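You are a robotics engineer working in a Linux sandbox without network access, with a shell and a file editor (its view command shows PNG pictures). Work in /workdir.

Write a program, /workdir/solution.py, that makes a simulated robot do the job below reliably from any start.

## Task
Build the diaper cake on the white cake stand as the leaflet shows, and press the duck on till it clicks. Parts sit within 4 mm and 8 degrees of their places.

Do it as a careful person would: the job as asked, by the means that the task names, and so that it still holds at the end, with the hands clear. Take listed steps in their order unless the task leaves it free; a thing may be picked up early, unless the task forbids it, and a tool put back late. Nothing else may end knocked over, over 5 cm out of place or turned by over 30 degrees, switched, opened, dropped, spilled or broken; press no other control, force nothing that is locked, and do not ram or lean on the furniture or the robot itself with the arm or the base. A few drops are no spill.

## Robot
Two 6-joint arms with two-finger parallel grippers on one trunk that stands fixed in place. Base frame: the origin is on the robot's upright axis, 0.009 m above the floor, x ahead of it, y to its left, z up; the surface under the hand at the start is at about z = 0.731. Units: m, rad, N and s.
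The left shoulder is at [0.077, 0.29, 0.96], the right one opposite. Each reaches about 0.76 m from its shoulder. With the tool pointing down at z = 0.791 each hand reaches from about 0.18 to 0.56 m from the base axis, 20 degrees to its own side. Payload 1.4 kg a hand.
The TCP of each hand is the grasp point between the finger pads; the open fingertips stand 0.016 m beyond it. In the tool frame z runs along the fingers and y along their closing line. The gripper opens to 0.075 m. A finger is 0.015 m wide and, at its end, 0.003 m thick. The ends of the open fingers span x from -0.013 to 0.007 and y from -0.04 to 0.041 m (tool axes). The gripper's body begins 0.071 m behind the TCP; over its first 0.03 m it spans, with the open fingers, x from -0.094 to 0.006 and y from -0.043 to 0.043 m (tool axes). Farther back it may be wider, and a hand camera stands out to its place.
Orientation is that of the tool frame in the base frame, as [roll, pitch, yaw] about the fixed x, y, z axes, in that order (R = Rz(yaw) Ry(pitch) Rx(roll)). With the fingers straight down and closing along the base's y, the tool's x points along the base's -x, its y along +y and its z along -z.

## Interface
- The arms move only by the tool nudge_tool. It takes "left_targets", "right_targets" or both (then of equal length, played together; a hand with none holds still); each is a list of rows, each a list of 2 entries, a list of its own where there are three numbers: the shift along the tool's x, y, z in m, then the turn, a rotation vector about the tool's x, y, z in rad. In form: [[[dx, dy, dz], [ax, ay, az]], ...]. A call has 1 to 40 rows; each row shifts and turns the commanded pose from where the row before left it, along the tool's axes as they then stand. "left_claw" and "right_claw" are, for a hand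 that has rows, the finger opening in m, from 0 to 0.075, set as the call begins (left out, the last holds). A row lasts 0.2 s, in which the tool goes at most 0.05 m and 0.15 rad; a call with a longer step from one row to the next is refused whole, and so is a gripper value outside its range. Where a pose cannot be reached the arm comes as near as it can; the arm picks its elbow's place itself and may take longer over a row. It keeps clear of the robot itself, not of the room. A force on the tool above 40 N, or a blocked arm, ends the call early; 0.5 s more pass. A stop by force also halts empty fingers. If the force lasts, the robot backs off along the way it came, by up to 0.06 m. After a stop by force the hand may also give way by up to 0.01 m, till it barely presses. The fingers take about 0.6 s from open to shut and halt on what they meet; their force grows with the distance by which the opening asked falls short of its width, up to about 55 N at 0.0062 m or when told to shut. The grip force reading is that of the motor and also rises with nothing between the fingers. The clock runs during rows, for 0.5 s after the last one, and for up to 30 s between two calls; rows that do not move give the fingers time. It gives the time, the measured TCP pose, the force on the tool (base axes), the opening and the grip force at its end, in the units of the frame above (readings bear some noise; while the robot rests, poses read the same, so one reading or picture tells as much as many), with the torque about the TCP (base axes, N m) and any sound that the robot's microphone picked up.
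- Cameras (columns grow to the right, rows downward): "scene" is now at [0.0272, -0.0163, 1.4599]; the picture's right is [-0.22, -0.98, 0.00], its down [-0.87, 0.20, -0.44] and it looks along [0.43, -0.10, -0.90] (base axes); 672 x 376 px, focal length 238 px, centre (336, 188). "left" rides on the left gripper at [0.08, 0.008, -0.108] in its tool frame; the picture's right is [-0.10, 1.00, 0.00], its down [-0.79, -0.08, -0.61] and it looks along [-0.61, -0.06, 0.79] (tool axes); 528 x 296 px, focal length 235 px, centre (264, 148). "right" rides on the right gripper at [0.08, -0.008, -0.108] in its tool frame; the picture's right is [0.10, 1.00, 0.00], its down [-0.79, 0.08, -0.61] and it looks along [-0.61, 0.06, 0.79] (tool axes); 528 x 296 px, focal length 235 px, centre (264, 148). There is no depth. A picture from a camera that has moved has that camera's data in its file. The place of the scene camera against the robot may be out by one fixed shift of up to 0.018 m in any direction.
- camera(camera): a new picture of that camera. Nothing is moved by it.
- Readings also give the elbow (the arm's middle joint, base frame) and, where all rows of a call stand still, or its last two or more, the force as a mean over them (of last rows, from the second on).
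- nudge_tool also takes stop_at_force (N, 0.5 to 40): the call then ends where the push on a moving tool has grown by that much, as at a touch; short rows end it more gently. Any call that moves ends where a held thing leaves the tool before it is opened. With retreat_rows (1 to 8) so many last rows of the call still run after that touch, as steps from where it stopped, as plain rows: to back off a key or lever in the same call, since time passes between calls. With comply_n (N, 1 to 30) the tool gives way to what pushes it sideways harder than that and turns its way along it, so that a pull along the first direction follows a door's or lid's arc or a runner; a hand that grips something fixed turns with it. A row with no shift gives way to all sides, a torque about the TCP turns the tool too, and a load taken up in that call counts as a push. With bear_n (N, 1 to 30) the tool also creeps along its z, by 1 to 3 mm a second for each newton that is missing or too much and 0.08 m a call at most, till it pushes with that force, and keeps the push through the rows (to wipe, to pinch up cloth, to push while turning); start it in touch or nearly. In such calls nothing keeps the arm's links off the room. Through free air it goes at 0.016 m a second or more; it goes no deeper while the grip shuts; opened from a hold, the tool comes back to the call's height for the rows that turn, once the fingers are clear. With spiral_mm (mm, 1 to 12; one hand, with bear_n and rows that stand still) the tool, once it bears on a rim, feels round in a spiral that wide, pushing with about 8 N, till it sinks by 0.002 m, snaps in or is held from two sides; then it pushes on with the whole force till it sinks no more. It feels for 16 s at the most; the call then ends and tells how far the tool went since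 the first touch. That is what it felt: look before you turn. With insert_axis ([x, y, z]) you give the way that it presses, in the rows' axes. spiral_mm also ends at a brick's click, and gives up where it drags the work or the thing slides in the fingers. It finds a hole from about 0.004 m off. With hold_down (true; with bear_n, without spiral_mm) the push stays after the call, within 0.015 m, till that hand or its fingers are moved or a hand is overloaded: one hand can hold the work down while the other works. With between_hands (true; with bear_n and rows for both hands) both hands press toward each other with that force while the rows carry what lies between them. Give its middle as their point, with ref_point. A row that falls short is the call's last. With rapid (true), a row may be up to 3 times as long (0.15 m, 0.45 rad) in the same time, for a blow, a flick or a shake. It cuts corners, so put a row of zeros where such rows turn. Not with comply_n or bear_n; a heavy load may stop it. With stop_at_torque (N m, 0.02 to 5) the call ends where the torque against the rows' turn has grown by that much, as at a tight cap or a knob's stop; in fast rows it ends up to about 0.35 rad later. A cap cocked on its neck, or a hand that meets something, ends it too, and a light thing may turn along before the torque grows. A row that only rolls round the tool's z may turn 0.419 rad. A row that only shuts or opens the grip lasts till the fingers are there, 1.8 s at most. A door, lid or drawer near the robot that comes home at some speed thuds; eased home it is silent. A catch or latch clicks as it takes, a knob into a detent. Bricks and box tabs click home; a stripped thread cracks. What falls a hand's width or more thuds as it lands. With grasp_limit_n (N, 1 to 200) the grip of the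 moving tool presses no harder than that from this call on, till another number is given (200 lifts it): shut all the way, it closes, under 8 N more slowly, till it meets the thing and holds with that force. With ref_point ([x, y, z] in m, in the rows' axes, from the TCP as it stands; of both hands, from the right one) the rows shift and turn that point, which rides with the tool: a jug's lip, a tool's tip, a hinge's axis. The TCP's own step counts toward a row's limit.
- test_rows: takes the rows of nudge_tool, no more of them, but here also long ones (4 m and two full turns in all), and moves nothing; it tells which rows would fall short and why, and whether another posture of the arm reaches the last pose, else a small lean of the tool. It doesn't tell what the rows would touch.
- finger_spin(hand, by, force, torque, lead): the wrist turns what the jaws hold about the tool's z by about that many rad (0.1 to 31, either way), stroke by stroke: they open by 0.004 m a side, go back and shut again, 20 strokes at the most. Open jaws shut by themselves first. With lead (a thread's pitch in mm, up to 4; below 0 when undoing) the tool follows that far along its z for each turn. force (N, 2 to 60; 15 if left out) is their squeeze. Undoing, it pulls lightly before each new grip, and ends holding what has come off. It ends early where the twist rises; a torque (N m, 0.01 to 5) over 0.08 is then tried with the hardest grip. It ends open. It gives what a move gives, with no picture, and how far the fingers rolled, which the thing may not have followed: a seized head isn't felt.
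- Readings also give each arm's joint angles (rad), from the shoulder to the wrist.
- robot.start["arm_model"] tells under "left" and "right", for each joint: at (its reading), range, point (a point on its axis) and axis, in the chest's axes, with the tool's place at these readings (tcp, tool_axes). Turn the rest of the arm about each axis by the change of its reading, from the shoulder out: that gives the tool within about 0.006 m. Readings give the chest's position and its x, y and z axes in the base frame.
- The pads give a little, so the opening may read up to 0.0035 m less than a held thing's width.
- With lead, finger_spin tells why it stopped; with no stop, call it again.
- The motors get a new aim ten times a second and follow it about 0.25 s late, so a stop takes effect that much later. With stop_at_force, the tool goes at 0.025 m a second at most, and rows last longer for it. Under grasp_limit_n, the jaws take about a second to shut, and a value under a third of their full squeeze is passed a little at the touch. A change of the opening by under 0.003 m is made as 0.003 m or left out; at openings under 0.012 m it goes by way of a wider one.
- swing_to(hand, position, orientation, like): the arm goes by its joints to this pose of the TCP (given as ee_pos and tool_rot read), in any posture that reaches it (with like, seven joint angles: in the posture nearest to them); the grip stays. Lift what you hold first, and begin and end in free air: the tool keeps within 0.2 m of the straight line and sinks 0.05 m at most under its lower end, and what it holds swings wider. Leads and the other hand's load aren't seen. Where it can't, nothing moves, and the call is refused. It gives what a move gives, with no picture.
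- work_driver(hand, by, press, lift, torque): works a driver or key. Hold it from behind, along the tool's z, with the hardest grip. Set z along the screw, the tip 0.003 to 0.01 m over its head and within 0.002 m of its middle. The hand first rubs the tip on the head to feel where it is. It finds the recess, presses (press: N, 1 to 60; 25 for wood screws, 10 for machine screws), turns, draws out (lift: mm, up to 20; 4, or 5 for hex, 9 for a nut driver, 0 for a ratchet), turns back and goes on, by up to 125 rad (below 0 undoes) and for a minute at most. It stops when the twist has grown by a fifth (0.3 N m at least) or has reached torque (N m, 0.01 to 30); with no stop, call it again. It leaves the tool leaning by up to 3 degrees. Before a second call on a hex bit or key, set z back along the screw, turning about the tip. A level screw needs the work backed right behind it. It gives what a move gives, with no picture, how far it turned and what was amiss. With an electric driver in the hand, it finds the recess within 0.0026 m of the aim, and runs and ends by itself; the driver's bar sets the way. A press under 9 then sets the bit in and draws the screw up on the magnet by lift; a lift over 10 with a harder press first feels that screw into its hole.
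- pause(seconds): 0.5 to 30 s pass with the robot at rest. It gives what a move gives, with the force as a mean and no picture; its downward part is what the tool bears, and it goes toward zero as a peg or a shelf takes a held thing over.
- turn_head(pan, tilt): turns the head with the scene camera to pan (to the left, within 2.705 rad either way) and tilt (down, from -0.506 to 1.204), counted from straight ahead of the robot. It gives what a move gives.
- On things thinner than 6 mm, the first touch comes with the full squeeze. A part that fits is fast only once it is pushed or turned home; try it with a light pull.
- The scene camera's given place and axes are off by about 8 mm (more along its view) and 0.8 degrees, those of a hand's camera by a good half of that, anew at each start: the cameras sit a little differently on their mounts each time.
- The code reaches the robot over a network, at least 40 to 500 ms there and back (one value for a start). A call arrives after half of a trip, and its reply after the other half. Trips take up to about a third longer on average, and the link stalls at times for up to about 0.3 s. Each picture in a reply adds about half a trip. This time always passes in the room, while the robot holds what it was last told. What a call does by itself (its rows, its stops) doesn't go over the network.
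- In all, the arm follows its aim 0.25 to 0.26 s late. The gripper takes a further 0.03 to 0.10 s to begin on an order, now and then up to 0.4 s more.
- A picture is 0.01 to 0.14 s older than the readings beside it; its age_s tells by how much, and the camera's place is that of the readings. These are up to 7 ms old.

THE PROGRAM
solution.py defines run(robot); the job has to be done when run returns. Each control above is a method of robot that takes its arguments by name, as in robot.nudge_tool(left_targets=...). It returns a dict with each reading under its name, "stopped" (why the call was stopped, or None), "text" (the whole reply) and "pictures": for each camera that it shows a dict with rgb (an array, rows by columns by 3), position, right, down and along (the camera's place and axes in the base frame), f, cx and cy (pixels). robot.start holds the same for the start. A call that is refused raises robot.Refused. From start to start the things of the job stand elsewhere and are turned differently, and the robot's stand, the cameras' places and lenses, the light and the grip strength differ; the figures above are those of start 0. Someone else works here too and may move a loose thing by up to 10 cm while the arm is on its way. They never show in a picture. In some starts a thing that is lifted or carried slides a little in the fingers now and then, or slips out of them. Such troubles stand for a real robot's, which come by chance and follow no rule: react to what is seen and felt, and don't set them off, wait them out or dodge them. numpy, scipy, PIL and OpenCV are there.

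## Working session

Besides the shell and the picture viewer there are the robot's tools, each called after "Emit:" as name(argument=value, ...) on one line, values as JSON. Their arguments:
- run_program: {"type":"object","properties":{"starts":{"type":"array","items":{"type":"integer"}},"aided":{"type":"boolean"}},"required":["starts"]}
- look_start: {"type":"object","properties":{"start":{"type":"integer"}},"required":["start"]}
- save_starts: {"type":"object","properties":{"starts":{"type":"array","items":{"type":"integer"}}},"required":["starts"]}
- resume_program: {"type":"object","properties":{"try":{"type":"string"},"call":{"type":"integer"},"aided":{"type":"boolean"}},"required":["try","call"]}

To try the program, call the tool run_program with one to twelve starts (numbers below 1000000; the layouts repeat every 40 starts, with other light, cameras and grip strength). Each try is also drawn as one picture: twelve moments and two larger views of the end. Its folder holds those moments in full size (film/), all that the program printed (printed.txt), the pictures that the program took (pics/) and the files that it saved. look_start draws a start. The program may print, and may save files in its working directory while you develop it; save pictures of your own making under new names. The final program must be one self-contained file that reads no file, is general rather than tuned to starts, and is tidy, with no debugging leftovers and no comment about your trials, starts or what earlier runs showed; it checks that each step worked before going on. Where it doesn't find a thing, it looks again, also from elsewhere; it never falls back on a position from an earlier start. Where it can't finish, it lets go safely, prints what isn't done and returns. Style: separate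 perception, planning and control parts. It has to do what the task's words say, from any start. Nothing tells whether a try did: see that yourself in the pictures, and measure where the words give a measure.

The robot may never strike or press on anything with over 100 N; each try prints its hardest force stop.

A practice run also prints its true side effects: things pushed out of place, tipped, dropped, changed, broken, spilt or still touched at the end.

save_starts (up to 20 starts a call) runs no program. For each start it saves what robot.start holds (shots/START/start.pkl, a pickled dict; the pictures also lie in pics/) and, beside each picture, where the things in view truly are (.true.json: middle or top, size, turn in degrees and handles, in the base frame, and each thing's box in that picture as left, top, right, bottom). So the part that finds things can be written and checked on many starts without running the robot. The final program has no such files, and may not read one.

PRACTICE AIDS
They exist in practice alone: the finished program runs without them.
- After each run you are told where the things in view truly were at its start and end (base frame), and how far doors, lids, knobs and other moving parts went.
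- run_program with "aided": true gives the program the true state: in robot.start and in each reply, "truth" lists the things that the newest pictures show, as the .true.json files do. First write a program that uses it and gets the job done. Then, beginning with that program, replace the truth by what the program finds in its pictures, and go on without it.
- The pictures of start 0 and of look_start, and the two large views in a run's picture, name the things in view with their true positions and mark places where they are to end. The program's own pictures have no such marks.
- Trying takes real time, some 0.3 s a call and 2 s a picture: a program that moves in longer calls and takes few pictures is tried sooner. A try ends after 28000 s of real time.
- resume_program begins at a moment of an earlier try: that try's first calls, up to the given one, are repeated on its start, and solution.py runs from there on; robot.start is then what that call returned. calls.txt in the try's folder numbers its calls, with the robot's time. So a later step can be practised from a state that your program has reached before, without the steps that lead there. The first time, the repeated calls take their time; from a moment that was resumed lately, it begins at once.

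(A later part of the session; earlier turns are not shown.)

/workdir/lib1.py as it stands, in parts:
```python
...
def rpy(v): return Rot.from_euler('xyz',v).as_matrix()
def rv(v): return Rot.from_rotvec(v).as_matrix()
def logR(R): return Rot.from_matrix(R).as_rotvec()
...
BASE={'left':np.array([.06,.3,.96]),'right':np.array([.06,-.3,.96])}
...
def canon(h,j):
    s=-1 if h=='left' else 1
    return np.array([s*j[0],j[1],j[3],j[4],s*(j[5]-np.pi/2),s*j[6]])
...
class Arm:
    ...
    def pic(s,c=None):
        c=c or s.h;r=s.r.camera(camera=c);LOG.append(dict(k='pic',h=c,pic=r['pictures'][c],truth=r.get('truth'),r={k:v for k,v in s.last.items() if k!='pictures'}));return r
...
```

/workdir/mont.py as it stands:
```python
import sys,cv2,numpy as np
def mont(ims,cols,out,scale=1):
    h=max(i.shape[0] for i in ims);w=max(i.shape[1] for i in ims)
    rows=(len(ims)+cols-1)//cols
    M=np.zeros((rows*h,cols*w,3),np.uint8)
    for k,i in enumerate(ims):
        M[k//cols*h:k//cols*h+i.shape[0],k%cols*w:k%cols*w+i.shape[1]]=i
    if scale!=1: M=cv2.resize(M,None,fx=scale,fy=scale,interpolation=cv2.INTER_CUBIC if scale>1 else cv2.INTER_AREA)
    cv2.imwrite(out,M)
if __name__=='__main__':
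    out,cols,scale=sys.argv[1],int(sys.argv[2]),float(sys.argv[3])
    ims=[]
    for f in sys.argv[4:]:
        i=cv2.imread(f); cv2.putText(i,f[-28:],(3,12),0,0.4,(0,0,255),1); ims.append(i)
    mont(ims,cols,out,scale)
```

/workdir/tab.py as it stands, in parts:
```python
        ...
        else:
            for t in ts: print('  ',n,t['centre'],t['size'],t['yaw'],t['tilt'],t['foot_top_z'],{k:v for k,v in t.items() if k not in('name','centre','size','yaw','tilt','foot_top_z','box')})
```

Emit:
run_program(starts=[32,38,0], aided=true)

```text
start 32: the program ran to its end; ended at 163 s after 153 calls; force stops 0; side effects: none; picture: runs/005_start32/film.png
truly, at the start (base frame, m): cake stand middle [0.434, -0.011, 0.841], turned -96.0 degrees; ribbon band middle [0.516, 0.244, 0.759], turned -98.0 degrees; cake tier middle [0.611, -0.184, 0.758], turned 5.0 degrees; diaper roll middle [0.283, -0.051, 0.778], turned -95.0 degrees; diaper roll middle [0.327, 0.17, 0.778], turned 27.0 degrees; diaper roll middle [0.278, 0.413, 0.778], turned -80.0 degrees; diaper roll middle [0.351, 0.359, 0.778], turned -75.0 degrees; diaper roll middle [0.339, 0.527, 0.778], turned -99.0 degrees; diaper roll middle [0.461, 0.397, 0.778], turned -124.0 degrees; terry roll middle [0.404, -0.187, 0.778], turned -144.0 degrees; terry roll middle [0.618, -0.032, 0.778], turned -39.0 degrees; terry roll middle [0.257, -0.16, 0.778], turned -120.0 degrees; terry roll middle [0.341, -0.305, 0.778], turned 71.0 degrees; duck topper middle [0.426, -0.368, 0.752], turned 150.0 degrees
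truly, at the end (base frame, m): cake stand middle [0.434, -0.011, 0.841], turned -96.0 degrees; ribbon band middle [0.516, 0.244, 0.759], turned -98.0 degrees; cake tier middle [0.611, -0.184, 0.758], turned 5.0 degrees; diaper roll middle [0.283, -0.051, 0.778], turned -95.0 degrees; diaper roll middle [0.327, 0.17, 0.778], turned 27.0 degrees; diaper roll middle [0.278, 0.413, 0.778], turned -80.0 degrees; diaper roll middle [0.351, 0.359, 0.778], turned -75.0 degrees; diaper roll middle [0.575, 0.39, 0.778], turned 159.0 degrees; diaper roll middle [0.339, 0.527, 0.778], turned -99.0 degrees; diaper roll middle [0.461, 0.397, 0.778], turned -124.0 degrees; terry roll middle [0.404, -0.187, 0.778], turned -144.0 degrees; terry roll middle [0.618, -0.032, 0.778], turned -39.0 degrees; terry roll middle [0.257, -0.16, 0.778], turned -120.0 degrees; terry roll middle [0.341, -0.305, 0.778], turned 71.0 degrees; duck topper middle [0.426, -0.368, 0.752], turned 150.0 degrees; wide purple spool middle [0.377, 0.676, 0.77], turned -4.0 degrees
 0.2 None
r 143.6 [ 0.415 -0.303  0.993] err [ 3.6 -1.4  6.5] dq [ -6. -11. -10.  -6.  -5.  -5.] F [2.4, 0.0, 3.5] 0.075 0.1 None
r 144.4 [ 0.413 -0.302  0.99 ] err [ 2.9 -2.4  6.1] dq [ -9. -12.  -8.  -6. -10. -12.] F [1.1, -0.2, 0.6] 0.075 0.0 None
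r 145.2 [ 0.411 -0.301  0.987] err [ 3.  -1.8  5.3] dq [ -7. -10.  -8.  -8.  -6.  -7.] F [-3.1, 0.1, -0.2] 0.075 0.0 None
r 146.1 [ 0.408 -0.3    0.984] err [ 3.7 -2.7  5.9] dq [-11. -10. -10.  -8. -11. -12.] F [0.7, -1.5, 1.6] 0.075 0.3 None
r 146.9 [ 0.411 -0.301  0.987] err [ 1.3 -1.   2.3] dq [-6. -3. -5. -1. -6. -7.] F [-3.5, -0.8, -0.1] 0.075 0.1 None
r 147.7 [ 0.413 -0.302  0.99 ] err [-1.  -0.8 -0.8] dq [-2.  2.  0.  4. -1. -2.] F [-2.0, 0.0, -1.4] 0.075 0.1 None
r 148.5 [ 0.415 -0.303  0.993] err [-2.8 -0.1 -3.4] dq [1. 7. 4. 9. 4. 3.] F [-0.4, 0.8, -1.3] 0.075 0.0 None
r 149.4 [ 0.417 -0.304  0.996] err [-2.8  0.6 -4.8] dq [ 4. 12.  3. 11.  5.  3.] F [3.2, 0.6, 0.9] 0.075 0.1 None
r 150.2 [ 0.419 -0.306  0.999] err [-4.1  0.5 -7.9] dq [ 6. 17.  8. 12. 12.  8.] F [-2.1, 1.0, -4.2] 0.075 0.1 None
r 151.1 [ 0.421 -0.307  1.002] err [-2.6  0.2 -6.2] dq [ 2. 11.  6.  9.  5.  3.] F [1.7, -0.3, -0.8] 0.075 0.0 None
r 151.9 [ 0.423 -0.308  1.006] err [-2.2  1.  -6.3] dq [ 7. 16.  1. 12. 10.  8.] F [-1.0, 0.4, -2.4] 0.075 0.0 None
r 152.7 [ 0.421 -0.307  1.002] err [-0.2 -0.1 -3.1] dq [ 2. 11. -4.  7.  6.  3.] F [2.8, -0.4, 0.5] 0.075 0.1 None
r 153.6 [ 0.419 -0.306  0.999] err [ 1.5 -0.5  0.1] dq [-1.  6. -9.  2.  1. -2.] F [0.8, -0.4, 0.0] 0.075 0.0 None
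r 154.4 [ 0.417 -0.304  0.996] err [ 3.1 -0.8  3.3] dq [ -3.   1. -14.  -1.  -4.  -7.] F [3.2, -1.1, 2.5] 0.075 0.1 None
r 155.2 [ 0.415 -0.303  0.993] err [ 3.5 -1.5  4.8] dq [ -8.  -2. -14.  -3.  -7.  -5.] F [0.2, -0.6, 1.5] 0.075 0.1 None
r 156.0 [ 0.413 -0.302  0.99 ] err [ 2.5 -1.4  4.3] dq [ -8.  -3. -10.  -1.  -7.  -9.] F [-1.8, -0.4, -0.7] 0.075 0.1 None
r 156.9 [ 0.411 -0.301  0.987] err [ 2.8 -1.1  5.1] dq [ -6.  -7. -10.  -4.  -5.  -5.] F [-1.6, -0.4, 0.0] 0.075 0.0 None
r 157.7 [ 0.408 -0.3    0.984] err [ 3.9 -1.4  6.2] dq [ -7.  -8. -11.  -6. -10. -10.] F [0.3, -0.7, 1.0] 0.075 0.1 None
r 159.3 [ 0.408 -0.3    0.984] err [ 3.9 -1.4  6.2] dq [ -7.  -8. -11.  -6. -10. -10.] F [0.4, -0.6, 1.1] 0.075 0.0 None
r 160.9 [ 0.408 -0.3    0.984] err [ 3.9 -1.4  6.2] dq [ -7.  -8. -11.  -6. -10. -10.] F [0.7, -0.6, 2.0] 0.075 0.0 None
r 163.0 [ 0.278 -0.484  1.091] err [ 3.9 -2.3  1.7] dq [  5.  12. -13.  -6.   9.   5.] F [3.2, -1.8, 3.6] 0.075 0.1 None

start 38: the program ran to its end; ended at 157 s after 153 calls; force stops 0; side effects: none; picture: runs/005_start38/film.png
truly, at the start (base frame, m): cake stand middle [0.45, 0.005, 0.849], turned -89.0 degrees; ribbon band middle [0.523, 0.244, 0.767], turned -177.0 degrees; cake tier middle [0.602, -0.23, 0.766], turned 119.0 degrees; diaper roll middle [0.382, 0.253, 0.786], turned 117.0 degrees; diaper roll middle [0.308, 0.184, 0.786], turned 6.0 degrees; diaper roll middle [0.397, 0.163, 0.786], turned 72.0 degrees; diaper roll middle [0.281, -0.005, 0.786], turned 174.0 degrees; diaper roll middle [0.296, 0.08, 0.786], turned -18.0 degrees; diaper roll middle [0.303, 0.393, 0.786], turned 159.0 degrees; diaper roll middle [0.465, 0.402, 0.786], turned 53.0 degrees; terry roll middle [0.498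, -0.431, 0.786], turned 59.0 degrees; terry roll middle [0.357, -0.327, 0.786], turned 39.0 degrees; terry roll middle [0.285, -0.078, 0.786], turned -95.0 degrees; terry roll middle [0.276, -0.211, 0.786], turned -97.0 degrees; duck topper middle [0.386, -0.201, 0.761], turned -180.0 degrees
truly, at the end (base frame, m): cake stand middle [0.45, 0.005, 0.849], turned -89.0 degrees; ribbon band middle [0.523, 0.244, 0.767], turned -177.0 degrees; cake tier middle [0.602, -0.23, 0.766], turned 119.0 degrees; diaper roll middle [0.382, 0.253, 0.786], turned 117.0 degrees; diaper roll middle [0.308, 0.184, 0.786], turned 6.0 degrees; diaper roll middle [0.397, 0.163, 0.786], turned 72.0 degrees; diaper roll middle [0.281, -0.005, 0.786], turned 174.0 degrees; diaper roll middle [0.296, 0.08, 0.786], turned -18.0 degrees; diaper roll middle [0.303, 0.393, 0.786], turned 159.0 degrees; diaper roll middle [0.465, 0.402, 0.786], turned 53.0 degrees; terry roll middle [0.498, -0.431, 0.786], turned 59.0 degrees; terry roll middle [0.357, -0.327, 0.786], turned 39.0 degrees; terry roll middle [0.285, -0.078, 0.786], turned -95.0 degrees; terry roll middle [0.276, -0.211, 0.786], turned -97.0 degrees; duck topper middle [0.386, -0.201, 0.761], turned -180.0 degrees; wide purple spool middle [0.382, 0.66, 0.778], turned -1.0 degrees
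  -9.  -4.] F [3.3, -0.7, 2.1] 0.075 0.0 None
r 137.6 [ 0.415 -0.303  0.993] err [2.3 0.2 5.9] dq [ -3. -11.  -9.  -5.  -9. -11.] F [-0.8, -0.1, 0.2] 0.075 0.0 None
r 138.5 [ 0.413 -0.302  0.99 ] err [2.3 0.5 6. ] dq [ -1. -12.  -7.  -4.  -7.  -7.] F [1.7, -1.1, 2.1] 0.075 0.0 None
r 139.3 [ 0.411 -0.301  0.987] err [ 2.3 -0.   4.8] dq [-2. -7. -8. -3. -5. -3.] F [3.1, -0.4, 1.0] 0.075 0.1 None
r 140.1 [ 0.408 -0.3    0.984] err [ 2.5 -0.6  5.2] dq [ -5. -10.  -8.  -4.  -6.  -3.] F [-1.3, 0.2, 0.0] 0.075 0.0 None
r 140.9 [ 0.411 -0.301  0.987] err [0.4 0.2 2.2] dq [ 0. -5. -3.  1. -1.  2.] F [-1.5, -0.3, -0.7] 0.075 0.0 None
r 141.8 [ 0.413 -0.302  0.99 ] err [-1.5  0.4 -0.4] dq [ 3. -2.  2.  4.  4.  7.] F [-0.7, -0.3, 0.2] 0.075 0.1 None
r 142.6 [ 0.415 -0.303  0.993] err [-3.5  1.2 -3.3] dq [4. 3. 7. 9. 2. 5.] F [-0.4, 0.6, -1.5] 0.075 0.0 None
r 143.4 [ 0.417 -0.304  0.996] err [-2.6  1.5 -4.2] dq [ 2.  8.  3.  9.  0. 10.] F [0.1, 1.0, -1.1] 0.075 0.0 None
r 144.2 [ 0.419 -0.306  0.999] err [-2.8  1.2 -6.1] dq [ 6. 12.  7.  7.  7.  6.] F [3.3, 0.3, 0.5] 0.075 0.1 None
r 145.1 [ 0.421 -0.307  1.002] err [-2.2  1.  -5.9] dq [ 5. 13.  3.  9.  5.  8.] F [3.9, 0.2, 1.9] 0.075 0.1 None
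r 145.9 [ 0.423 -0.308  1.006] err [-2.   0.8 -6.7] dq [ 3. 13.  6.  5.  5.  6.] F [3.8, 1.2, 0.7] 0.075 0.1 None
r 146.7 [ 0.421 -0.307  1.002] err [-0.1  0.4 -3.8] dq [ 0. 10.  1.  2.  0.  1.] F [-0.6, -1.0, -1.9] 0.075 0.2 None
r 147.5 [ 0.419 -0.306  0.999] err [ 1.6 -0.5 -0.5] dq [-3.  5. -4. -3. -5. -4.] F [2.6, -0.6, 1.3] 0.075 0.0 None
r 148.3 [ 0.417 -0.304  0.996] err [ 1.2 -0.8  1.9] dq [-3.  0. -7.  0. -2. -2.] F [-1.2, -0.5, -0.1] 0.075 0.0 None
r 149.1 [ 0.415 -0.303  0.993] err [ 2.8 -0.7  4.8] dq [ -4.  -5. -12.  -1.  -9.  -7.] F [1.6, -1.2, 1.6] 0.075 0.1 None
r 150.0 [ 0.413 -0.302  0.99 ] err [ 2.6 -0.5  5. ] dq [ -4.  -7. -10.  -3.  -7.  -2.] F [-2.2, 0.4, -1.3] 0.075 0.0 None
r 150.8 [ 0.411 -0.301  0.987] err [ 2.6 -0.5  4.8] dq [-4. -8. -8. -6. -6. -5.] F [-2.9, -0.3, -0.2] 0.075 0.1 None
r 151.6 [ 0.408 -0.3    0.984] err [2.8 0.1 6.3] dq [ -2.  -8. -11.  -1.  -3.  -1.] F [0.0, -0.8, 1.1] 0.075 0.1 None
r 153.2 [ 0.408 -0.3    0.984] err [2.8 0.1 6.3] dq [ -2.  -8. -11.  -1.  -3.  -1.] F [0.0, -0.4, 0.5] 0.075 0.1 None
r 154.8 [ 0.408 -0.3    0.984] err [2.8 0.1 6.3] dq [ -2.  -8. -11.  -1.  -3.  -1.] F [-0.8, -0.6, 0.3] 0.075 0.0 None
r 156.8 [ 0.278 -0.484  1.091] err [ 3.6 -2.1  1.1] dq [  7.  12. -10.  -6.  10.   9.] F [1.2, 1.0, 0.6] 0.075 0.1 None

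start 0: the program ran to its end; ended at 185 s after 153 calls; force stops 0; side effects: none; picture: runs/005_start0/film.png
truly, at the start (base frame, m): cake stand middle [0.416, -0.068, 0.836], turned -81.0 degrees; ribbon band middle [0.392, 0.151, 0.754], turned -72.0 degrees; cake tier middle [0.602, -0.319, 0.753], turned -108.0 degrees; diaper roll middle [0.563, 0.052, 0.773], turned 46.0 degrees; diaper roll middle [0.219, -0.057, 0.773], turned 58.0 degrees; diaper roll middle [0.251, 0.181, 0.773], turned 180.0 degrees; diaper roll middle [0.223, 0.286, 0.773], turned 176.0 degrees; diaper roll middle [0.22, 0.025, 0.773], turned -163.0 degrees; diaper roll middle [0.466, 0.333, 0.773], turned -98.0 degrees; diaper roll middle [0.332, 0.39, 0.773], turned -73.0 degrees; terry roll middle [0.379, -0.459, 0.773], turned -146.0 degrees; terry roll middle [0.424, -0.327, 0.773], turned 55.0 degrees; terry roll middle [0.388, -0.564, 0.773], turned -34.0 degrees; terry roll middle [0.287, -0.418, 0.773], turned 24.0 degrees; duck topper middle [0.296, -0.32, 0.747], turned -27.0 degrees; diaper cake leaflet middle [0.726, 0.135, 0.863], turned -82.0 degrees
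truly, at the end (base frame, m): cake stand middle [0.416, -0.068, 0.836], turned -81.0 degrees; ribbon band middle [0.392, 0.151, 0.754], turned -72.0 degrees; cake tier middle [0.602, -0.319, 0.753], turned -108.0 degrees; diaper roll middle [0.563, 0.052, 0.773], turned 46.0 degrees; diaper roll middle [0.219, -0.057, 0.773], turned 58.0 degrees; diaper roll middle [0.251, 0.181, 0.773], turned 180.0 degrees; diaper roll middle [0.223, 0.286, 0.773], turned 176.0 degrees; diaper roll middle [0.22, 0.025, 0.773], turned -163.0 degrees; diaper roll middle [0.466, 0.333, 0.773], turned -98.0 degrees; diaper roll middle [0.332, 0.39, 0.773], turned -73.0 degrees; terry roll middle [0.379, -0.459, 0.773], turned -146.0 degrees; terry roll middle [0.424, -0.327, 0.773], turned 55.0 degrees; terry roll middle [0.388, -0.564, 0.773], turned -34.0 degrees; terry roll middle [0.287, -0.418, 0.773], turned 24.0 degrees; duck topper middle [0.296, -0.32, 0.747], turned -27.0 degrees; wide purple spool middle [0.241, 0.563, 0.765], turned 6.0 degrees
-7.  -9.] F [2.3, -0.9, 2.2] 0.0749 0.0 None
r 163.7 [ 0.413 -0.302  0.99 ] err [ 6.4 -4.4  2.9] dq [-15.  14. -28.   1.  -8. -10.] F [-3.7, -1.5, -1.0] 0.0749 0.0 None
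r 164.7 [ 0.411 -0.301  0.987] err [ 6.3 -4.6  2.9] dq [-14.  14. -29.   1.  -6. -14.] F [1.6, -0.9, 2.7] 0.0749 0.0 None
r 165.7 [ 0.408 -0.3    0.984] err [ 6.9 -4.5  4. ] dq [-14.  13. -31.   1.  -6. -10.] F [-0.3, -0.6, 1.5] 0.0749 0.1 None
r 166.9 [ 0.411 -0.301  0.987] err [ 4.7 -3.8  1. ] dq [-11.  18. -26.   6.  -1.  -7.] F [-1.3, -0.1, 0.0] 0.0749 0.1 None
r 167.8 [ 0.413 -0.302  0.99 ] err [ 2.8 -4.1 -2. ] dq [ -9.  23. -21.  11.   4.  -2.] F [-1.1, 0.7, -1.8] 0.0749 0.0 None
r 168.8 [ 0.415 -0.303  0.993] err [ 1.  -3.5 -4.8] dq [ -8.  26. -16.  14.   5.   2.] F [-0.4, 0.4, -0.9] 0.0749 0.1 None
r 169.8 [ 0.417 -0.304  0.996] err [ 0.2 -3.7 -6.7] dq [ -5.  31. -16.  18.  10.   7.] F [-4.0, 0.4, -2.5] 0.0749 0.1 None
r 170.7 [ 0.419 -0.306  0.999] err [ 0.1 -3.4 -9.1] dq [ -7.  36. -13.  16.   8.   1.] F [-3.2, 0.0, -3.1] 0.0749 0.1 None
r 171.7 [ 0.421 -0.307  1.002] err [ 1.5 -3.9 -7.7] dq [ -7.  38. -20.  17.   8.   1.] F [1.6, 0.8, -0.8] 0.0749 0.0 None
r 172.7 [ 0.423 -0.308  1.006] err [ 1.6 -3.9 -8.3] dq [ -7.  41. -23.  21.   8.   4.] F [-1.0, 1.0, -2.3] 0.0749 0.0 None
r 173.7 [ 0.421 -0.307  1.002] err [ 4.1 -3.5 -4.6] dq [ -7.  34. -27.  14.   5.  -3.] F [-1.2, -0.3, -1.9] 0.0749 0.1 None
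r 174.7 [ 0.419 -0.306  0.999] err [ 6.  -4.8 -1.4] dq [-13.  29. -32.   9.  -2.  -8.] F [3.9, -0.3, 1.7] 0.0749 0.1 None
r 175.6 [ 0.417 -0.304  0.996] err [ 6.7 -5.4  0.1] dq [-15.  26. -31.   4.  -4. -13.] F [2.4, -0.9, 1.1] 0.0749 0.1 None
r 176.6 [ 0.415 -0.303  0.993] err [ 7.3 -4.8  2.6] dq [-17.  21. -36.   6.  -9.  -9.] F [-2.7, -0.9, 0.4] 0.0749 0.1 None
r 177.5 [ 0.413 -0.302  0.99 ] err [ 7.  -4.8  2.9] dq [-16.  18. -33.   4.  -7. -12.] F [-1.8, -0.8, 0.6] 0.0749 0.1 None
r 178.5 [ 0.411 -0.301  0.987] err [ 7.4 -4.7  4.3] dq [-16.  14. -34.   3.  -6.  -8.] F [0.6, -1.0, 0.9] 0.0749 0.1 None
r 179.4 [ 0.408 -0.3    0.984] err [ 7.9 -4.5  5.2] dq [-16.  15. -38.   5.  -8. -13.] F [0.5, -0.8, 1.8] 0.0749 0.1 None
r 181.1 [ 0.408 -0.3    0.984] err [ 8.  -4.5  5.2] dq [-16.  15. -38.   5.  -8. -13.] F [-0.6, -0.4, 1.1] 0.0749 0.0 None
r 182.8 [ 0.408 -0.3    0.984] err [ 8.  -4.5  5.2] dq [-16.  15. -38.   5.  -8. -13.] F [-0.1, -0.4, 0.9] 0.0749 0.0 None
r 185.0 [ 0.278 -0.484  1.091] err [ 5.  -6.  -0.4] dq [  5.  27. -19.  -8.  21.  12.] F [0.0, 2.0, -2.5] 0.0749 0.0 None
```

```bash
cd /workdir; ls runs/005_start0 | tr '\n' ' '; cat > a1.py <<'E'
from lib1 import *
import mont
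for s in (0,32,38):
    st,LOG=pickle.load(open(f'runs/005_start{s}/log.pkl','rb'))
    for h in BASE:
        M=[l for l in LOG if l['k']=='move' and l['h']==h]
        X=[];Y=[]
        for a,b in zip(M[3:26],M[4:27]):
            X.append(np.sign(b['q']-a['q']));Y.append(canon(h,b['r'][h+'_joint angles'])-b['q'])
        X=np.array(X);Y=np.array(Y)*1e3;o=''
        for i in range(6):
            c=np.polyfit(X[:,i],Y[:,i],1);o+=f' | {c[0]:5.1f} {c[1]:5.1f} sd{(Y[:,i]-np.polyval(c,X[:,i])).std():4.1f}'
        print(s,h[0],o,st[h+'_tool_rot'])
st,LOG=pickle.load(open(f'runs/005_start32/log.pkl','rb'))
P=[l['pic']['rgb'][::-1,::-1,::-1] for l in LOG if l['k']=='pic' and l['h']=='left']
mont.mont(P[:12],3,'v/a.png')
E
python3 a1.py
```

```text
calls.txt film film.png log.pkl pics printed.txt solution.py 0 l  |  -2.9   0.4 sd 3.1 | -10.5  -2.8 sd 5.4 | -10.3   1.4 sd 7.6 |  -8.6  -0.8 sd 4.8 |  -9.1   1.2 sd 2.3 |  -6.1   0.5 sd 2.9 [-3.129, 0.002, 3.137]
0 r  |  -5.1 -21.9 sd10.7 |  -4.5  12.3 sd 7.7 |  -4.7  -7.3 sd 6.3 |  -6.6   0.9 sd 5.4 |  -8.8  -6.0 sd 8.0 |  -6.6 -14.2 sd 9.5 [-3.126, -0.002, 3.138]
32 l  |  -3.1  -1.6 sd 2.3 | -10.0  -3.4 sd 3.8 | -11.5   4.1 sd 5.1 |  -8.0   0.2 sd 4.5 |  -9.3  -1.0 sd 2.6 |  -6.7  -0.7 sd 3.5 [3.138, 0.004, 3.14]
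32 r  |  -4.9  -2.5 sd 2.3 |  -9.0  -1.5 sd 3.5 | -11.8   2.6 sd 4.1 |  -7.8  -0.9 sd 4.3 |  -8.8  -1.6 sd 4.2 |  -8.2  -1.1 sd 2.7 [-3.129, -0.007, 3.138]
38 l  |  -3.3  -0.6 sd 2.6 |  -9.4  -4.0 sd 4.4 | -10.7   5.0 sd 5.7 |  -5.9  -1.5 sd 4.7 |  -8.9  -1.4 sd 2.5 |  -7.1  -0.8 sd 3.0 [-3.131, -0.003, 3.138]
38 r  |  -3.3   0.4 sd 1.8 | -10.0   0.3 sd 2.7 |  -9.8   0.6 sd 3.2 |  -5.5  -1.2 sd 2.7 |  -7.5  -0.3 sd 3.3 |  -7.7   1.3 sd 3.2 [3.133, -0.003, -3.136]
```

View /workdir/v/a.png

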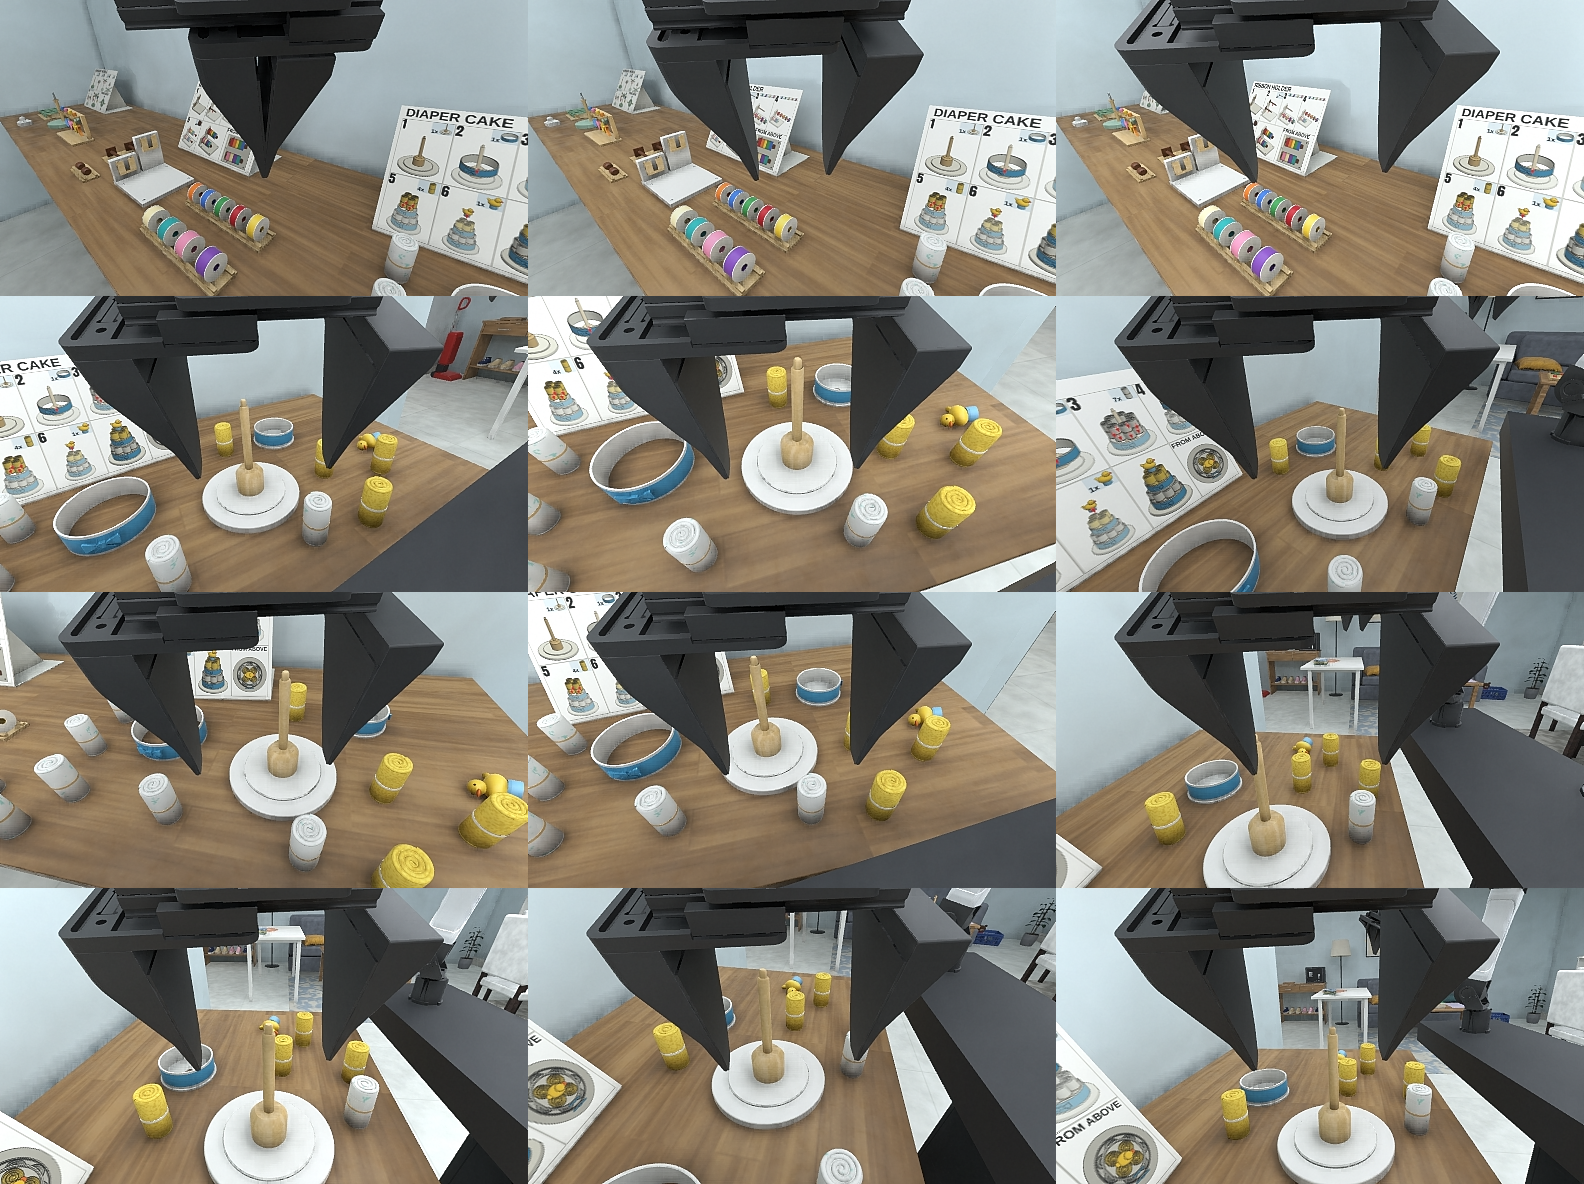

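```bash
cd /workdir; cat > vis1.py <<'E'
from lib1 import *
WOOD,WHITE,BLUE,YELLOW,TAN,DARK=range(6)
SHAPES={
 'cake stand':[[0,.1,0,.014,WHITE],[0,.07,.014,.018,WHITE],[0,.0265,.018,.05,TAN],[0,.018,.05,.06,TAN],[0,.008,.06,.197,TAN],[0,.005,.197,.2103,TAN]],
 'ribbon band':[[.072,.075,0,.046,WHITE],[.074,.0755,.003,.043,BLUE]],
 'cake tier':[[.009,.06,0,.004,WHITE],[.053,.056,.004,.044,WHITE],[.055,.0565,.007,.041,BLUE]],
 'diaper roll':[[0,.021,0,.085,WHITE]],'terry roll':[[0,.021,0,.085,YELLOW]]}
class Body:
    def __init__(s,name,p,R=None): s.name=name;s.p=np.array(p,float);s.R=np.eye(3) if R is None else R;s.tubes=np.array(SHAPES[name])
def sig(x): return 1/(1+np.exp(-np.clip(x,-30,30)))
class View:
    def __init__(s,pic):
        s.rgb=pic['rgb'].astype(np.float32);s.f=pic['f'];s.c=np.array([pic['cx']-.5,pic['cy']-.5])
        s.p=np.array(pic['position']);s.R=Rot.from_matrix(np.array([pic['right'],pic['down'],pic['along']]).T).as_matrix()
        s.p0,s.R0=s.p.copy(),s.R.copy()
        g=cv2.GaussianBlur(s.rgb,(0,0),.7);r,gr,b=g[...,0],g[...,1],g[...,2]
        w=(r-b)/(r+b+10);v=g.max(2)
        dark=((v<85)&(abs(w)<.15)).astype(np.uint8);dark=cv2.morphologyEx(dark,cv2.MORPH_OPEN,np.ones((3,3)))
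        s.block=cv2.dilate(dark,np.ones((7,7))).astype(np.float32)
        yel=sig((w-.47)/.03);blue=sig((-.2-w)/.04);white=sig((.17-w)/.025)*(1-blue)*sig((v-80)/8)
        wood=np.clip(1-yel-blue-white,0,1);tan=wood*sig((gr-140)/15)
        s.member=np.dstack([wood-tan,white,blue,yel,tan]).astype(np.float32)
    def proj(s,X):
        c=(X-s.p)@s.R;return s.f*c[...,:2]/np.maximum(c[...,2:],1e-3)+s.c
    def rays(s,u): return np.concatenate([(u-s.c)/s.f,np.ones(u.shape[:-1]+(1,))],-1)@s.R.T
def sample(img,u):
    u=u.astype(np.float32);return cv2.remap(img,u[...,0],u[...,1],cv2.INTER_LINEAR,borderMode=cv2.BORDER_REPLICATE)
def cast(o,D,bodies):
    depth=np.full(len(D),9.);col=np.zeros(len(D),int)
    for b in bodies:
        e=b.R.T@(o-b.p);d=D@b.R;a=d[:,0]**2+d[:,1]**2;m=-(d[:,:2]@e[:2])/a;near=e[:2]@e[:2]-m*m*a
        for ri,ro,z0,z1,c in b.tubes:
            k=np.flatnonzero(near<ro*ro);h=np.sqrt((ro*ro-near[k])/a[k]);ta,tb=(z0-e[2])/d[k,2],(z1-e[2])/d[k,2]
            t0=np.maximum(m[k]-h,np.minimum(ta,tb));t1=np.minimum(m[k]+h,np.maximum(ta,tb))
            h=np.sqrt(np.maximum(ri*ri-near[k],0)/a[k]);t0=np.where(abs(t0-m[k])<h,m[k]+h,t0)
            ok=(t0<t1)&(t0>0)&(t0<depth[k]);depth[k[ok]]=t0[ok];col[k[ok]]=c
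    return depth,col
def outline(v,b,gap=3):
    e=b.R.T@(v.p-b.p);sc=v.f/np.linalg.norm(e-[0,0,b.tubes[:,3].max()/2])/gap;X=[];T=[];I=[]
    for j,(ri,ro,z0,z1,c) in enumerate(b.tubes):
        for k,(r,z) in enumerate([(ro,z0),(ro,z1),(ri,z0),(ri,z1)]):
            if r==0:continue
            a=np.linspace(0,2*np.pi,int(2*np.pi*r*sc)+6,endpoint=False)
            X.append(np.c_[r*np.cos(a),r*np.sin(a),z+0*a]);T.append(np.c_[-np.sin(a),np.cos(a),0*a]);I+=[j*5+k]*len(a)
        if np.hypot(*e[:2])>ro:
            for sg in (1,-1):
                a=np.arctan2(e[1],e[0])+sg*np.arccos(ro/np.hypot(*e[:2]));z=np.linspace(z0,z1,int((z1-z0)*sc)+3)[1:-1]
                X.append(np.c_[ro*np.cos(a)+0*z,ro*np.sin(a)+0*z,z]);T.append(np.c_[0*z,0*z,1+0*z]);I+=[j*5+4]*len(z)
    return np.vstack(X),np.vstack(T),np.array(I)
def edges(v,bodies):
    O=[outline(v,b) for b in bodies]
    B=np.concatenate([[i]*len(o[0]) for i,o in enumerate(O)]);L=np.vstack([o[0] for o in O]);I=np.concatenate([o[2] for o in O])
    X=np.vstack([o[0]@b.R.T+b.p for o,b in zip(O,bodies)]);T=np.vstack([o[1]@b.R.T for o,b in zip(O,bodies)])
    u=v.proj(X);t=v.proj(X+1e-4*T)-u;n=np.c_[t[:,1],-t[:,0]]/(np.linalg.norm(t,axis=1)[:,None]+1e-12);z=(X-v.p)@v.R[:,2]
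    k=np.flatnonzero((z>.02)&(u>3).all(1)&(u<np.array(v.rgb.shape[1::-1])-4).all(1))
    k=k[sample(v.block,u[k][None])[0]<.1]
    d,c=cast(v.p,v.rays((u[k,None]+np.array([-2,-.05,.05,2])[:,None]*n[k,None]).reshape(-1,2)),bodies);d=d.reshape(-1,4);c=c.reshape(-1,4)
    ok=(c[:,0]==c[:,1])&(c[:,2]==c[:,3])&(c[:,1]!=c[:,2])&(abs(d[:,1:3].min(1)-z[k])<.005)
    k=k[ok];return dict(b=B[k],L=L[k],X=X[k],i=I[k],u=u[k],n=n[k],c=c[ok][:,1:3])
def contrast(v,E,offs,shift=0):
    U=E['u'][:,None]+shift+offs[:,None]*E['n'][:,None]
    M=np.concatenate([sample(v.member[...,:4].copy(),U),sample(v.member[...,4].copy(),U)[...,None]],-1);r=np.arange(len(U))
    return M[r,:,E['c'][:,1]]-M[r,:,E['c'][:,0]]
def measure(v,E,rng):
    offs=np.arange(-rng-3,rng+3.1,.5);C=contrast(v,E,offs);N=len(offs)
    sc=sum(C[:,6+k:N-6+k]-C[:,6-k:N-6-k] for k in (1,2,3,4,5))/10;o=offs[6:-6]
    j=(sc-.15*(o/rng)**2).argmax(1);r=np.arange(len(j));t=o[j];q=sc[r,j]
    f=np.arange(-3,3.1,.25)
    for _ in range(2):
        P=sample(v.rgb,E['u'][:,None]+(t[:,None]+f)[...,None]*E['n'][:,None])
        a,b=P[:,2:6].mean(1),P[:,-6:-2].mean(1);d=b-a
        G=np.maximum(np.einsum('nkc,nc->nk',np.diff(P,axis=1),d),0);fm=(f[1:]+f[:-1])/2
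        G=G**2*np.exp(-(fm/2)**4);t=t+(G@fm)/(G.sum(1)+1e-9)
    return t,(q>.2)&(np.linalg.norm(d,axis=1)>20)
def camjac(v,E):
    c=(E['X']-v.p)@v.R;n=E['n'];g=(v.f/c[:,2:])*np.c_[n,-(n*c[:,:2]).sum(1)/c[:,2]]@v.R.T
    return g,np.c_[-g,-np.cross(E['X']-v.p,g)]
def coarse(v,bodies):
    best=(-9,)
    R0=v.R
    for roll in (-.06,0,.06):
        v.R=R0@rv([0,0,roll]);E=edges(v,bodies);D=v.rays(np.r_[E['u']-3*E['n'],E['u']+3*E['n']])@v.R;c=np.r_[E['c'][:,0],E['c'][:,1]];c2=np.r_[E['c'][:,1],E['c'][:,0]]
        for a in np.arange(-.12,.121,.015):
            for b in np.arange(-.12,.121,.015):
                Q=rv([a,b,0]);d=D@Q;u=np.clip(np.round(v.f*d[:,:2]/d[:,2:]+v.c).astype(int),0,np.array(v.rgb.shape[1::-1])-1)
                sc=(v.member[u[:,1],u[:,0],c]-v.member[u[:,1],u[:,0],c2]).mean()
                if sc>best[0]:best=(sc,v.R@Q)
    v.R=best[1]
def fitcam(v,bodies,rs=(10,8,5,3,2,2)):
    for rng in rs:
        E=edges(v,bodies);t,ok=measure(v,E,rng);g,J=camjac(v,E);x=np.zeros(6)
        W=np.diag([1/.02**2]*3+[1/.1**2]*3)*rng**2;x0=np.r_[v.p-v.p0,logR(v.R@v.R0.T)]
        for it in range(6):
            r=t-J@x;w=ok/(1+(r/(rng*.2))**2)**2;x=np.linalg.solve(J.T@(J*w[:,None])+W,J.T@(w*t)-W@x0)
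        v.p=v.p+x[:3];v.R=rv(x[3:])@v.R
    r=t-J@x;return np.median(abs(r[ok])),np.mean(ok&(abs(r)<1))
def draw(v,bodies,k=3):
    im=cv2.resize(v.rgb[...,::-1].astype(np.uint8),None,fx=k,fy=k,interpolation=cv2.INTER_CUBIC);E=edges(v,bodies)
    for u in E['u']: cv2.circle(im,tuple(np.round((u+.5)*k-.5).astype(int)),1,(0,0,255),-1)
    return im[::-1,::-1]
def truth_bodies(LOG):
    T={}
    for l in LOG:
        for t in l.get('truth') or []:
            if t['name'] in SHAPES:T[(t['name'],tuple(t['centre']))]=t
    return [Body(t['name'],t['centre'][:2]+[t['foot_top_z'][0]]) for t in T.values()]
E
cat > a2.py <<'E'
from vis1 import *
import mont
out={}
for s in (32,38,0):
    st,LOG=pickle.load(open(f'runs/005_start{s}/log.pkl','rb'));B=truth_bodies(LOG)
    for h in BASE:
        for i,l in enumerate([l for l in LOG if l['k']=='pic' and l['h']==h][3:]):
            v=View(l['pic']);coarse(v,B);q=fitcam(v,B)
            p,R=np.array(l['r'][h+'_ee_pos']),rpy(l['r'][h+'_tool_rot']);dR=v.R@v.R0.T
            out[s,h,i]=(v.p,v.R,q)
            if i<5:print(s,h,np.round(q,2),'tcp',((v.p+dR@(p-v.p0)-p)*1e3).round(1),'rot tool',np.degrees(R.T@logR(dR)).round(1),canon(h,l['r'][h+'_joint angles']).round(2))
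            if s==32 and h=='left' and i==1: cv2.imwrite('v/a.png',draw(v,B))
pickle.dump(out,open('cams.pkl','wb'));print(np.round([o[2][1] for o in out.values()],2))
E
time python3 a2.py
```

```text
32 left [0.31 0.8 ] tcp [ 1.6  4.6 -7.1] rot tool [-0.   1.7  0.5] [-1.08 -0.27  1.93  1.13 -0.24 -0.59]
32 left [0.35 0.75] tcp [ 0.5  3.3 -6.8] rot tool [-0.1  1.4  0.2] [-0.82  0.27  1.47  1.32 -0.06 -0.58]
32 left [0.29 0.8 ] tcp [ 0.8 -1.9 -5. ] rot tool [ 1.5  0.3 -0.3] [-0.18 -0.18  1.83  1.17  0.27  0.67]
32 left [0.38 0.75] tcp [ 5.1  5.1 -1.2] rot tool [-1.2  2.3  0.2] [-1.03  0.33  1.34  1.41 -0.19 -1.24]
32 left [0.33 0.78] tcp [ 2.2  5.3 -7.8] rot tool [-0.8  1.5 -0. ] [-1.13  0.27  1.4   1.39 -0.14 -0.95]
32 right [0.33 0.81] tcp [-2.3  1.   8.4] rot tool [0.4 0.2 0.4] [0.89 0.16 1.46 1.35 0.21 0.88]
32 right [0.31 0.77] tcp [-7.2 -0.3  1.9] rot tool [ 0.3 -0.7  0.6] [1.42 0.17 1.52 1.32 0.43 1.28]
32 right [0.28 0.81] tcp [-5.  -0.6  8.3] rot tool [ 0.6 -0.   0.3] [ 0.82 -0.19  1.87  1.04  0.11  0.22]
32 right [0.33 0.82] tcp [-0.9 -1.4  9.4] rot tool [ 0.4 -0.1  0.3] [ 0.68  0.07  1.66  1.26 -0.08 -0.56]
32 right [0.28 0.74] tcp [-2.5 -1.5  7.5] rot tool [ 0.6 -0.1  0.2] [ 0.5   0.34  1.36  1.22 -0.18 -0.7 ]
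38 left [0.27 0.75] tcp [5.9 3.7 1.1] rot tool [-2.4  0.1 -2.5] [-1.03 -0.26  1.9   1.15 -0.24 -0.59]
38 left [0.29 0.76] tcp [5.3 2.  1.3] rot tool [-2.8  0.1 -2.7] [-0.78  0.29  1.42  1.36 -0.06 -0.58]
38 left [0.34 0.77] tcp [-1.8  1.5  0.8] rot tool [-0.5  2.2 -3.4] [-0.13 -0.16  1.78  1.19  0.27  0.67]
38 left [0.3 0.8] tcp [7.  2.9 0.8] rot tool [-2.6 -0.8 -2.7] [-1.09  0.25  1.38  1.41 -0.12 -0.93]
38 left [0.24 0.76] tcp [-2.9  2.2 -1.1] rot tool [ 0.   2.4 -3.5] [-0.35  0.    1.69  1.17  0.42  0.96]
38 right [0.29 0.84] tcp [ 1.5 -4.3 -6.8] rot tool [-0.2  1.8 -3.4] [ 0.81 -0.11  1.77  1.05  0.09  0.21]
38 right [0.26 0.84] tcp [ 3.2 -3.8 -5.4] rot tool [-0.9  0.6 -3.2] [ 0.69  0.16  1.53  1.31 -0.08 -0.56]
38 right [0.25 0.79] tcp [ 3.1 -2.8 -5.9] rot tool [-0.6  0.4 -3.2] [ 0.52  0.44  1.18  1.3  -0.18 -0.69]
38 right [0.3  0.82] tcp [ 1.4 -5.7 -8.8] rot tool [ 0.5  2.2 -3.9] [ 1.12 -0.22  1.92  0.98  0.34  0.6 ]
38 right [0.25 0.85] tcp [-0.1 -4.5 -6.5] rot tool [-0.2  1.3 -3.4] [0.65 0.19 1.5  1.19 0.01 0.04]
0 left [0.23 0.78] tcp [ 3.6 -3.  -6.7] rot tool [-0.8 -0.  -1.4] [-1.15 -0.18  1.88  1.08 -0.23 -0.56]
0 left [0.31 0.78] tcp [ 4.  -1.5 -9. ] rot tool [-0.8 -0.3 -1.6] [-0.92  0.36  1.36  1.34 -0.06 -0.57]
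0 left [0.26 0.79] tcp [-0.1 -6.4 -4.1] rot tool [-0.6  0.5 -2. ] [-0.32 -0.13  1.81  1.13  0.26  0.64]
0 left [0.32 0.77] tcp [ 6.7  0.8 -6.9] rot tool [-0.5 -0.  -1.6] [-1.13  0.39  1.27  1.41 -0.19 -1.23]
0 left [0.27 0.79] tcp [ 5.9 -1.6 -8.7] rot tool [-0.9 -0.2 -1.8] [-1.21  0.39  1.24  1.42 -0.14 -0.92]
0 right [0.33 0.79] tcp [-4.8  0.8 -6.1] rot tool [0.  1.1 1.4] [ 0.83 -0.03  1.67  1.32  0.21  0.91]
0 right [0.29 0.77] tcp [-2.8 -1.3 -6.6] rot tool [0.9 1.7 1.4] [1.45 0.05 1.67 1.34 0.43 1.4 ]
0 right [0.29 0.83] tcp [-3.1  0.4 -5. ] rot tool [-0.4  1.3  1. ] [ 1.11 -0.69  2.2   1.04  0.29  0.4 ]
0 right [0.3 0.8] tcp [-3.  -0.2 -4.7] rot tool [-0.4  0.9  1.3] [ 0.77 -0.37  2.04  1.06  0.12  0.26]
0 right [0.3  0.87] tcp [-2.8 -2.7 -5.3] rot tool [-0.3  0.   1.5] [ 0.57 -0.12  1.87  1.26 -0.09 -0.58]
[0.8  0.75 0.8  0.75 0.78 0.77 0.74 0.73 0.69 0.8  0.79 0.78 0.76 0.79 0.86 0.82 0.85 0.83 0.83 0.75 0.79 0.77 0.81 0.77 0.81 0.82 0.74 0.8  0.82 0.78 0.82
 0.82 0.73 0.82 0.75 0.79 0.74 0.71 0.78 0.78 0.82 0.84 0.81 0.78 0.75 0.76 0.77 0.8  0.76 0.64 0.65 0.58 0.74 0.86 0.76 0.8  0.79 0.79 0.76 0.72 0.75 0.74
 0.74 0.71 0.75 0.72 0.84 0.84 0.79 0.82 0.85 0.86 0.86 0.77 0.82 0.8  0.81 0.82 0.83 0.85 0.83 0.85 0.84 0.82 0.79 0.84 0.9  0.84 0.78 0.78 0.79 0.77 0.79
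 0.62 0.68 0.66 0.63 0.77 0.77 0.73 0.77 0.78 0.66 0.69 0.69 0.76 0.74 0.68 0.69 0.7  0.79 0.77 0.83 0.8  0.87 0.81 0.8  0.82 0.82 0.88 0.81 0.87 0.78 0.81
 0.82 0.82 0.82 0.82 0.77 0.78 0.79 0.78]
real	0m19.024s
user	0m19.061s
sys	0m0.071s
```

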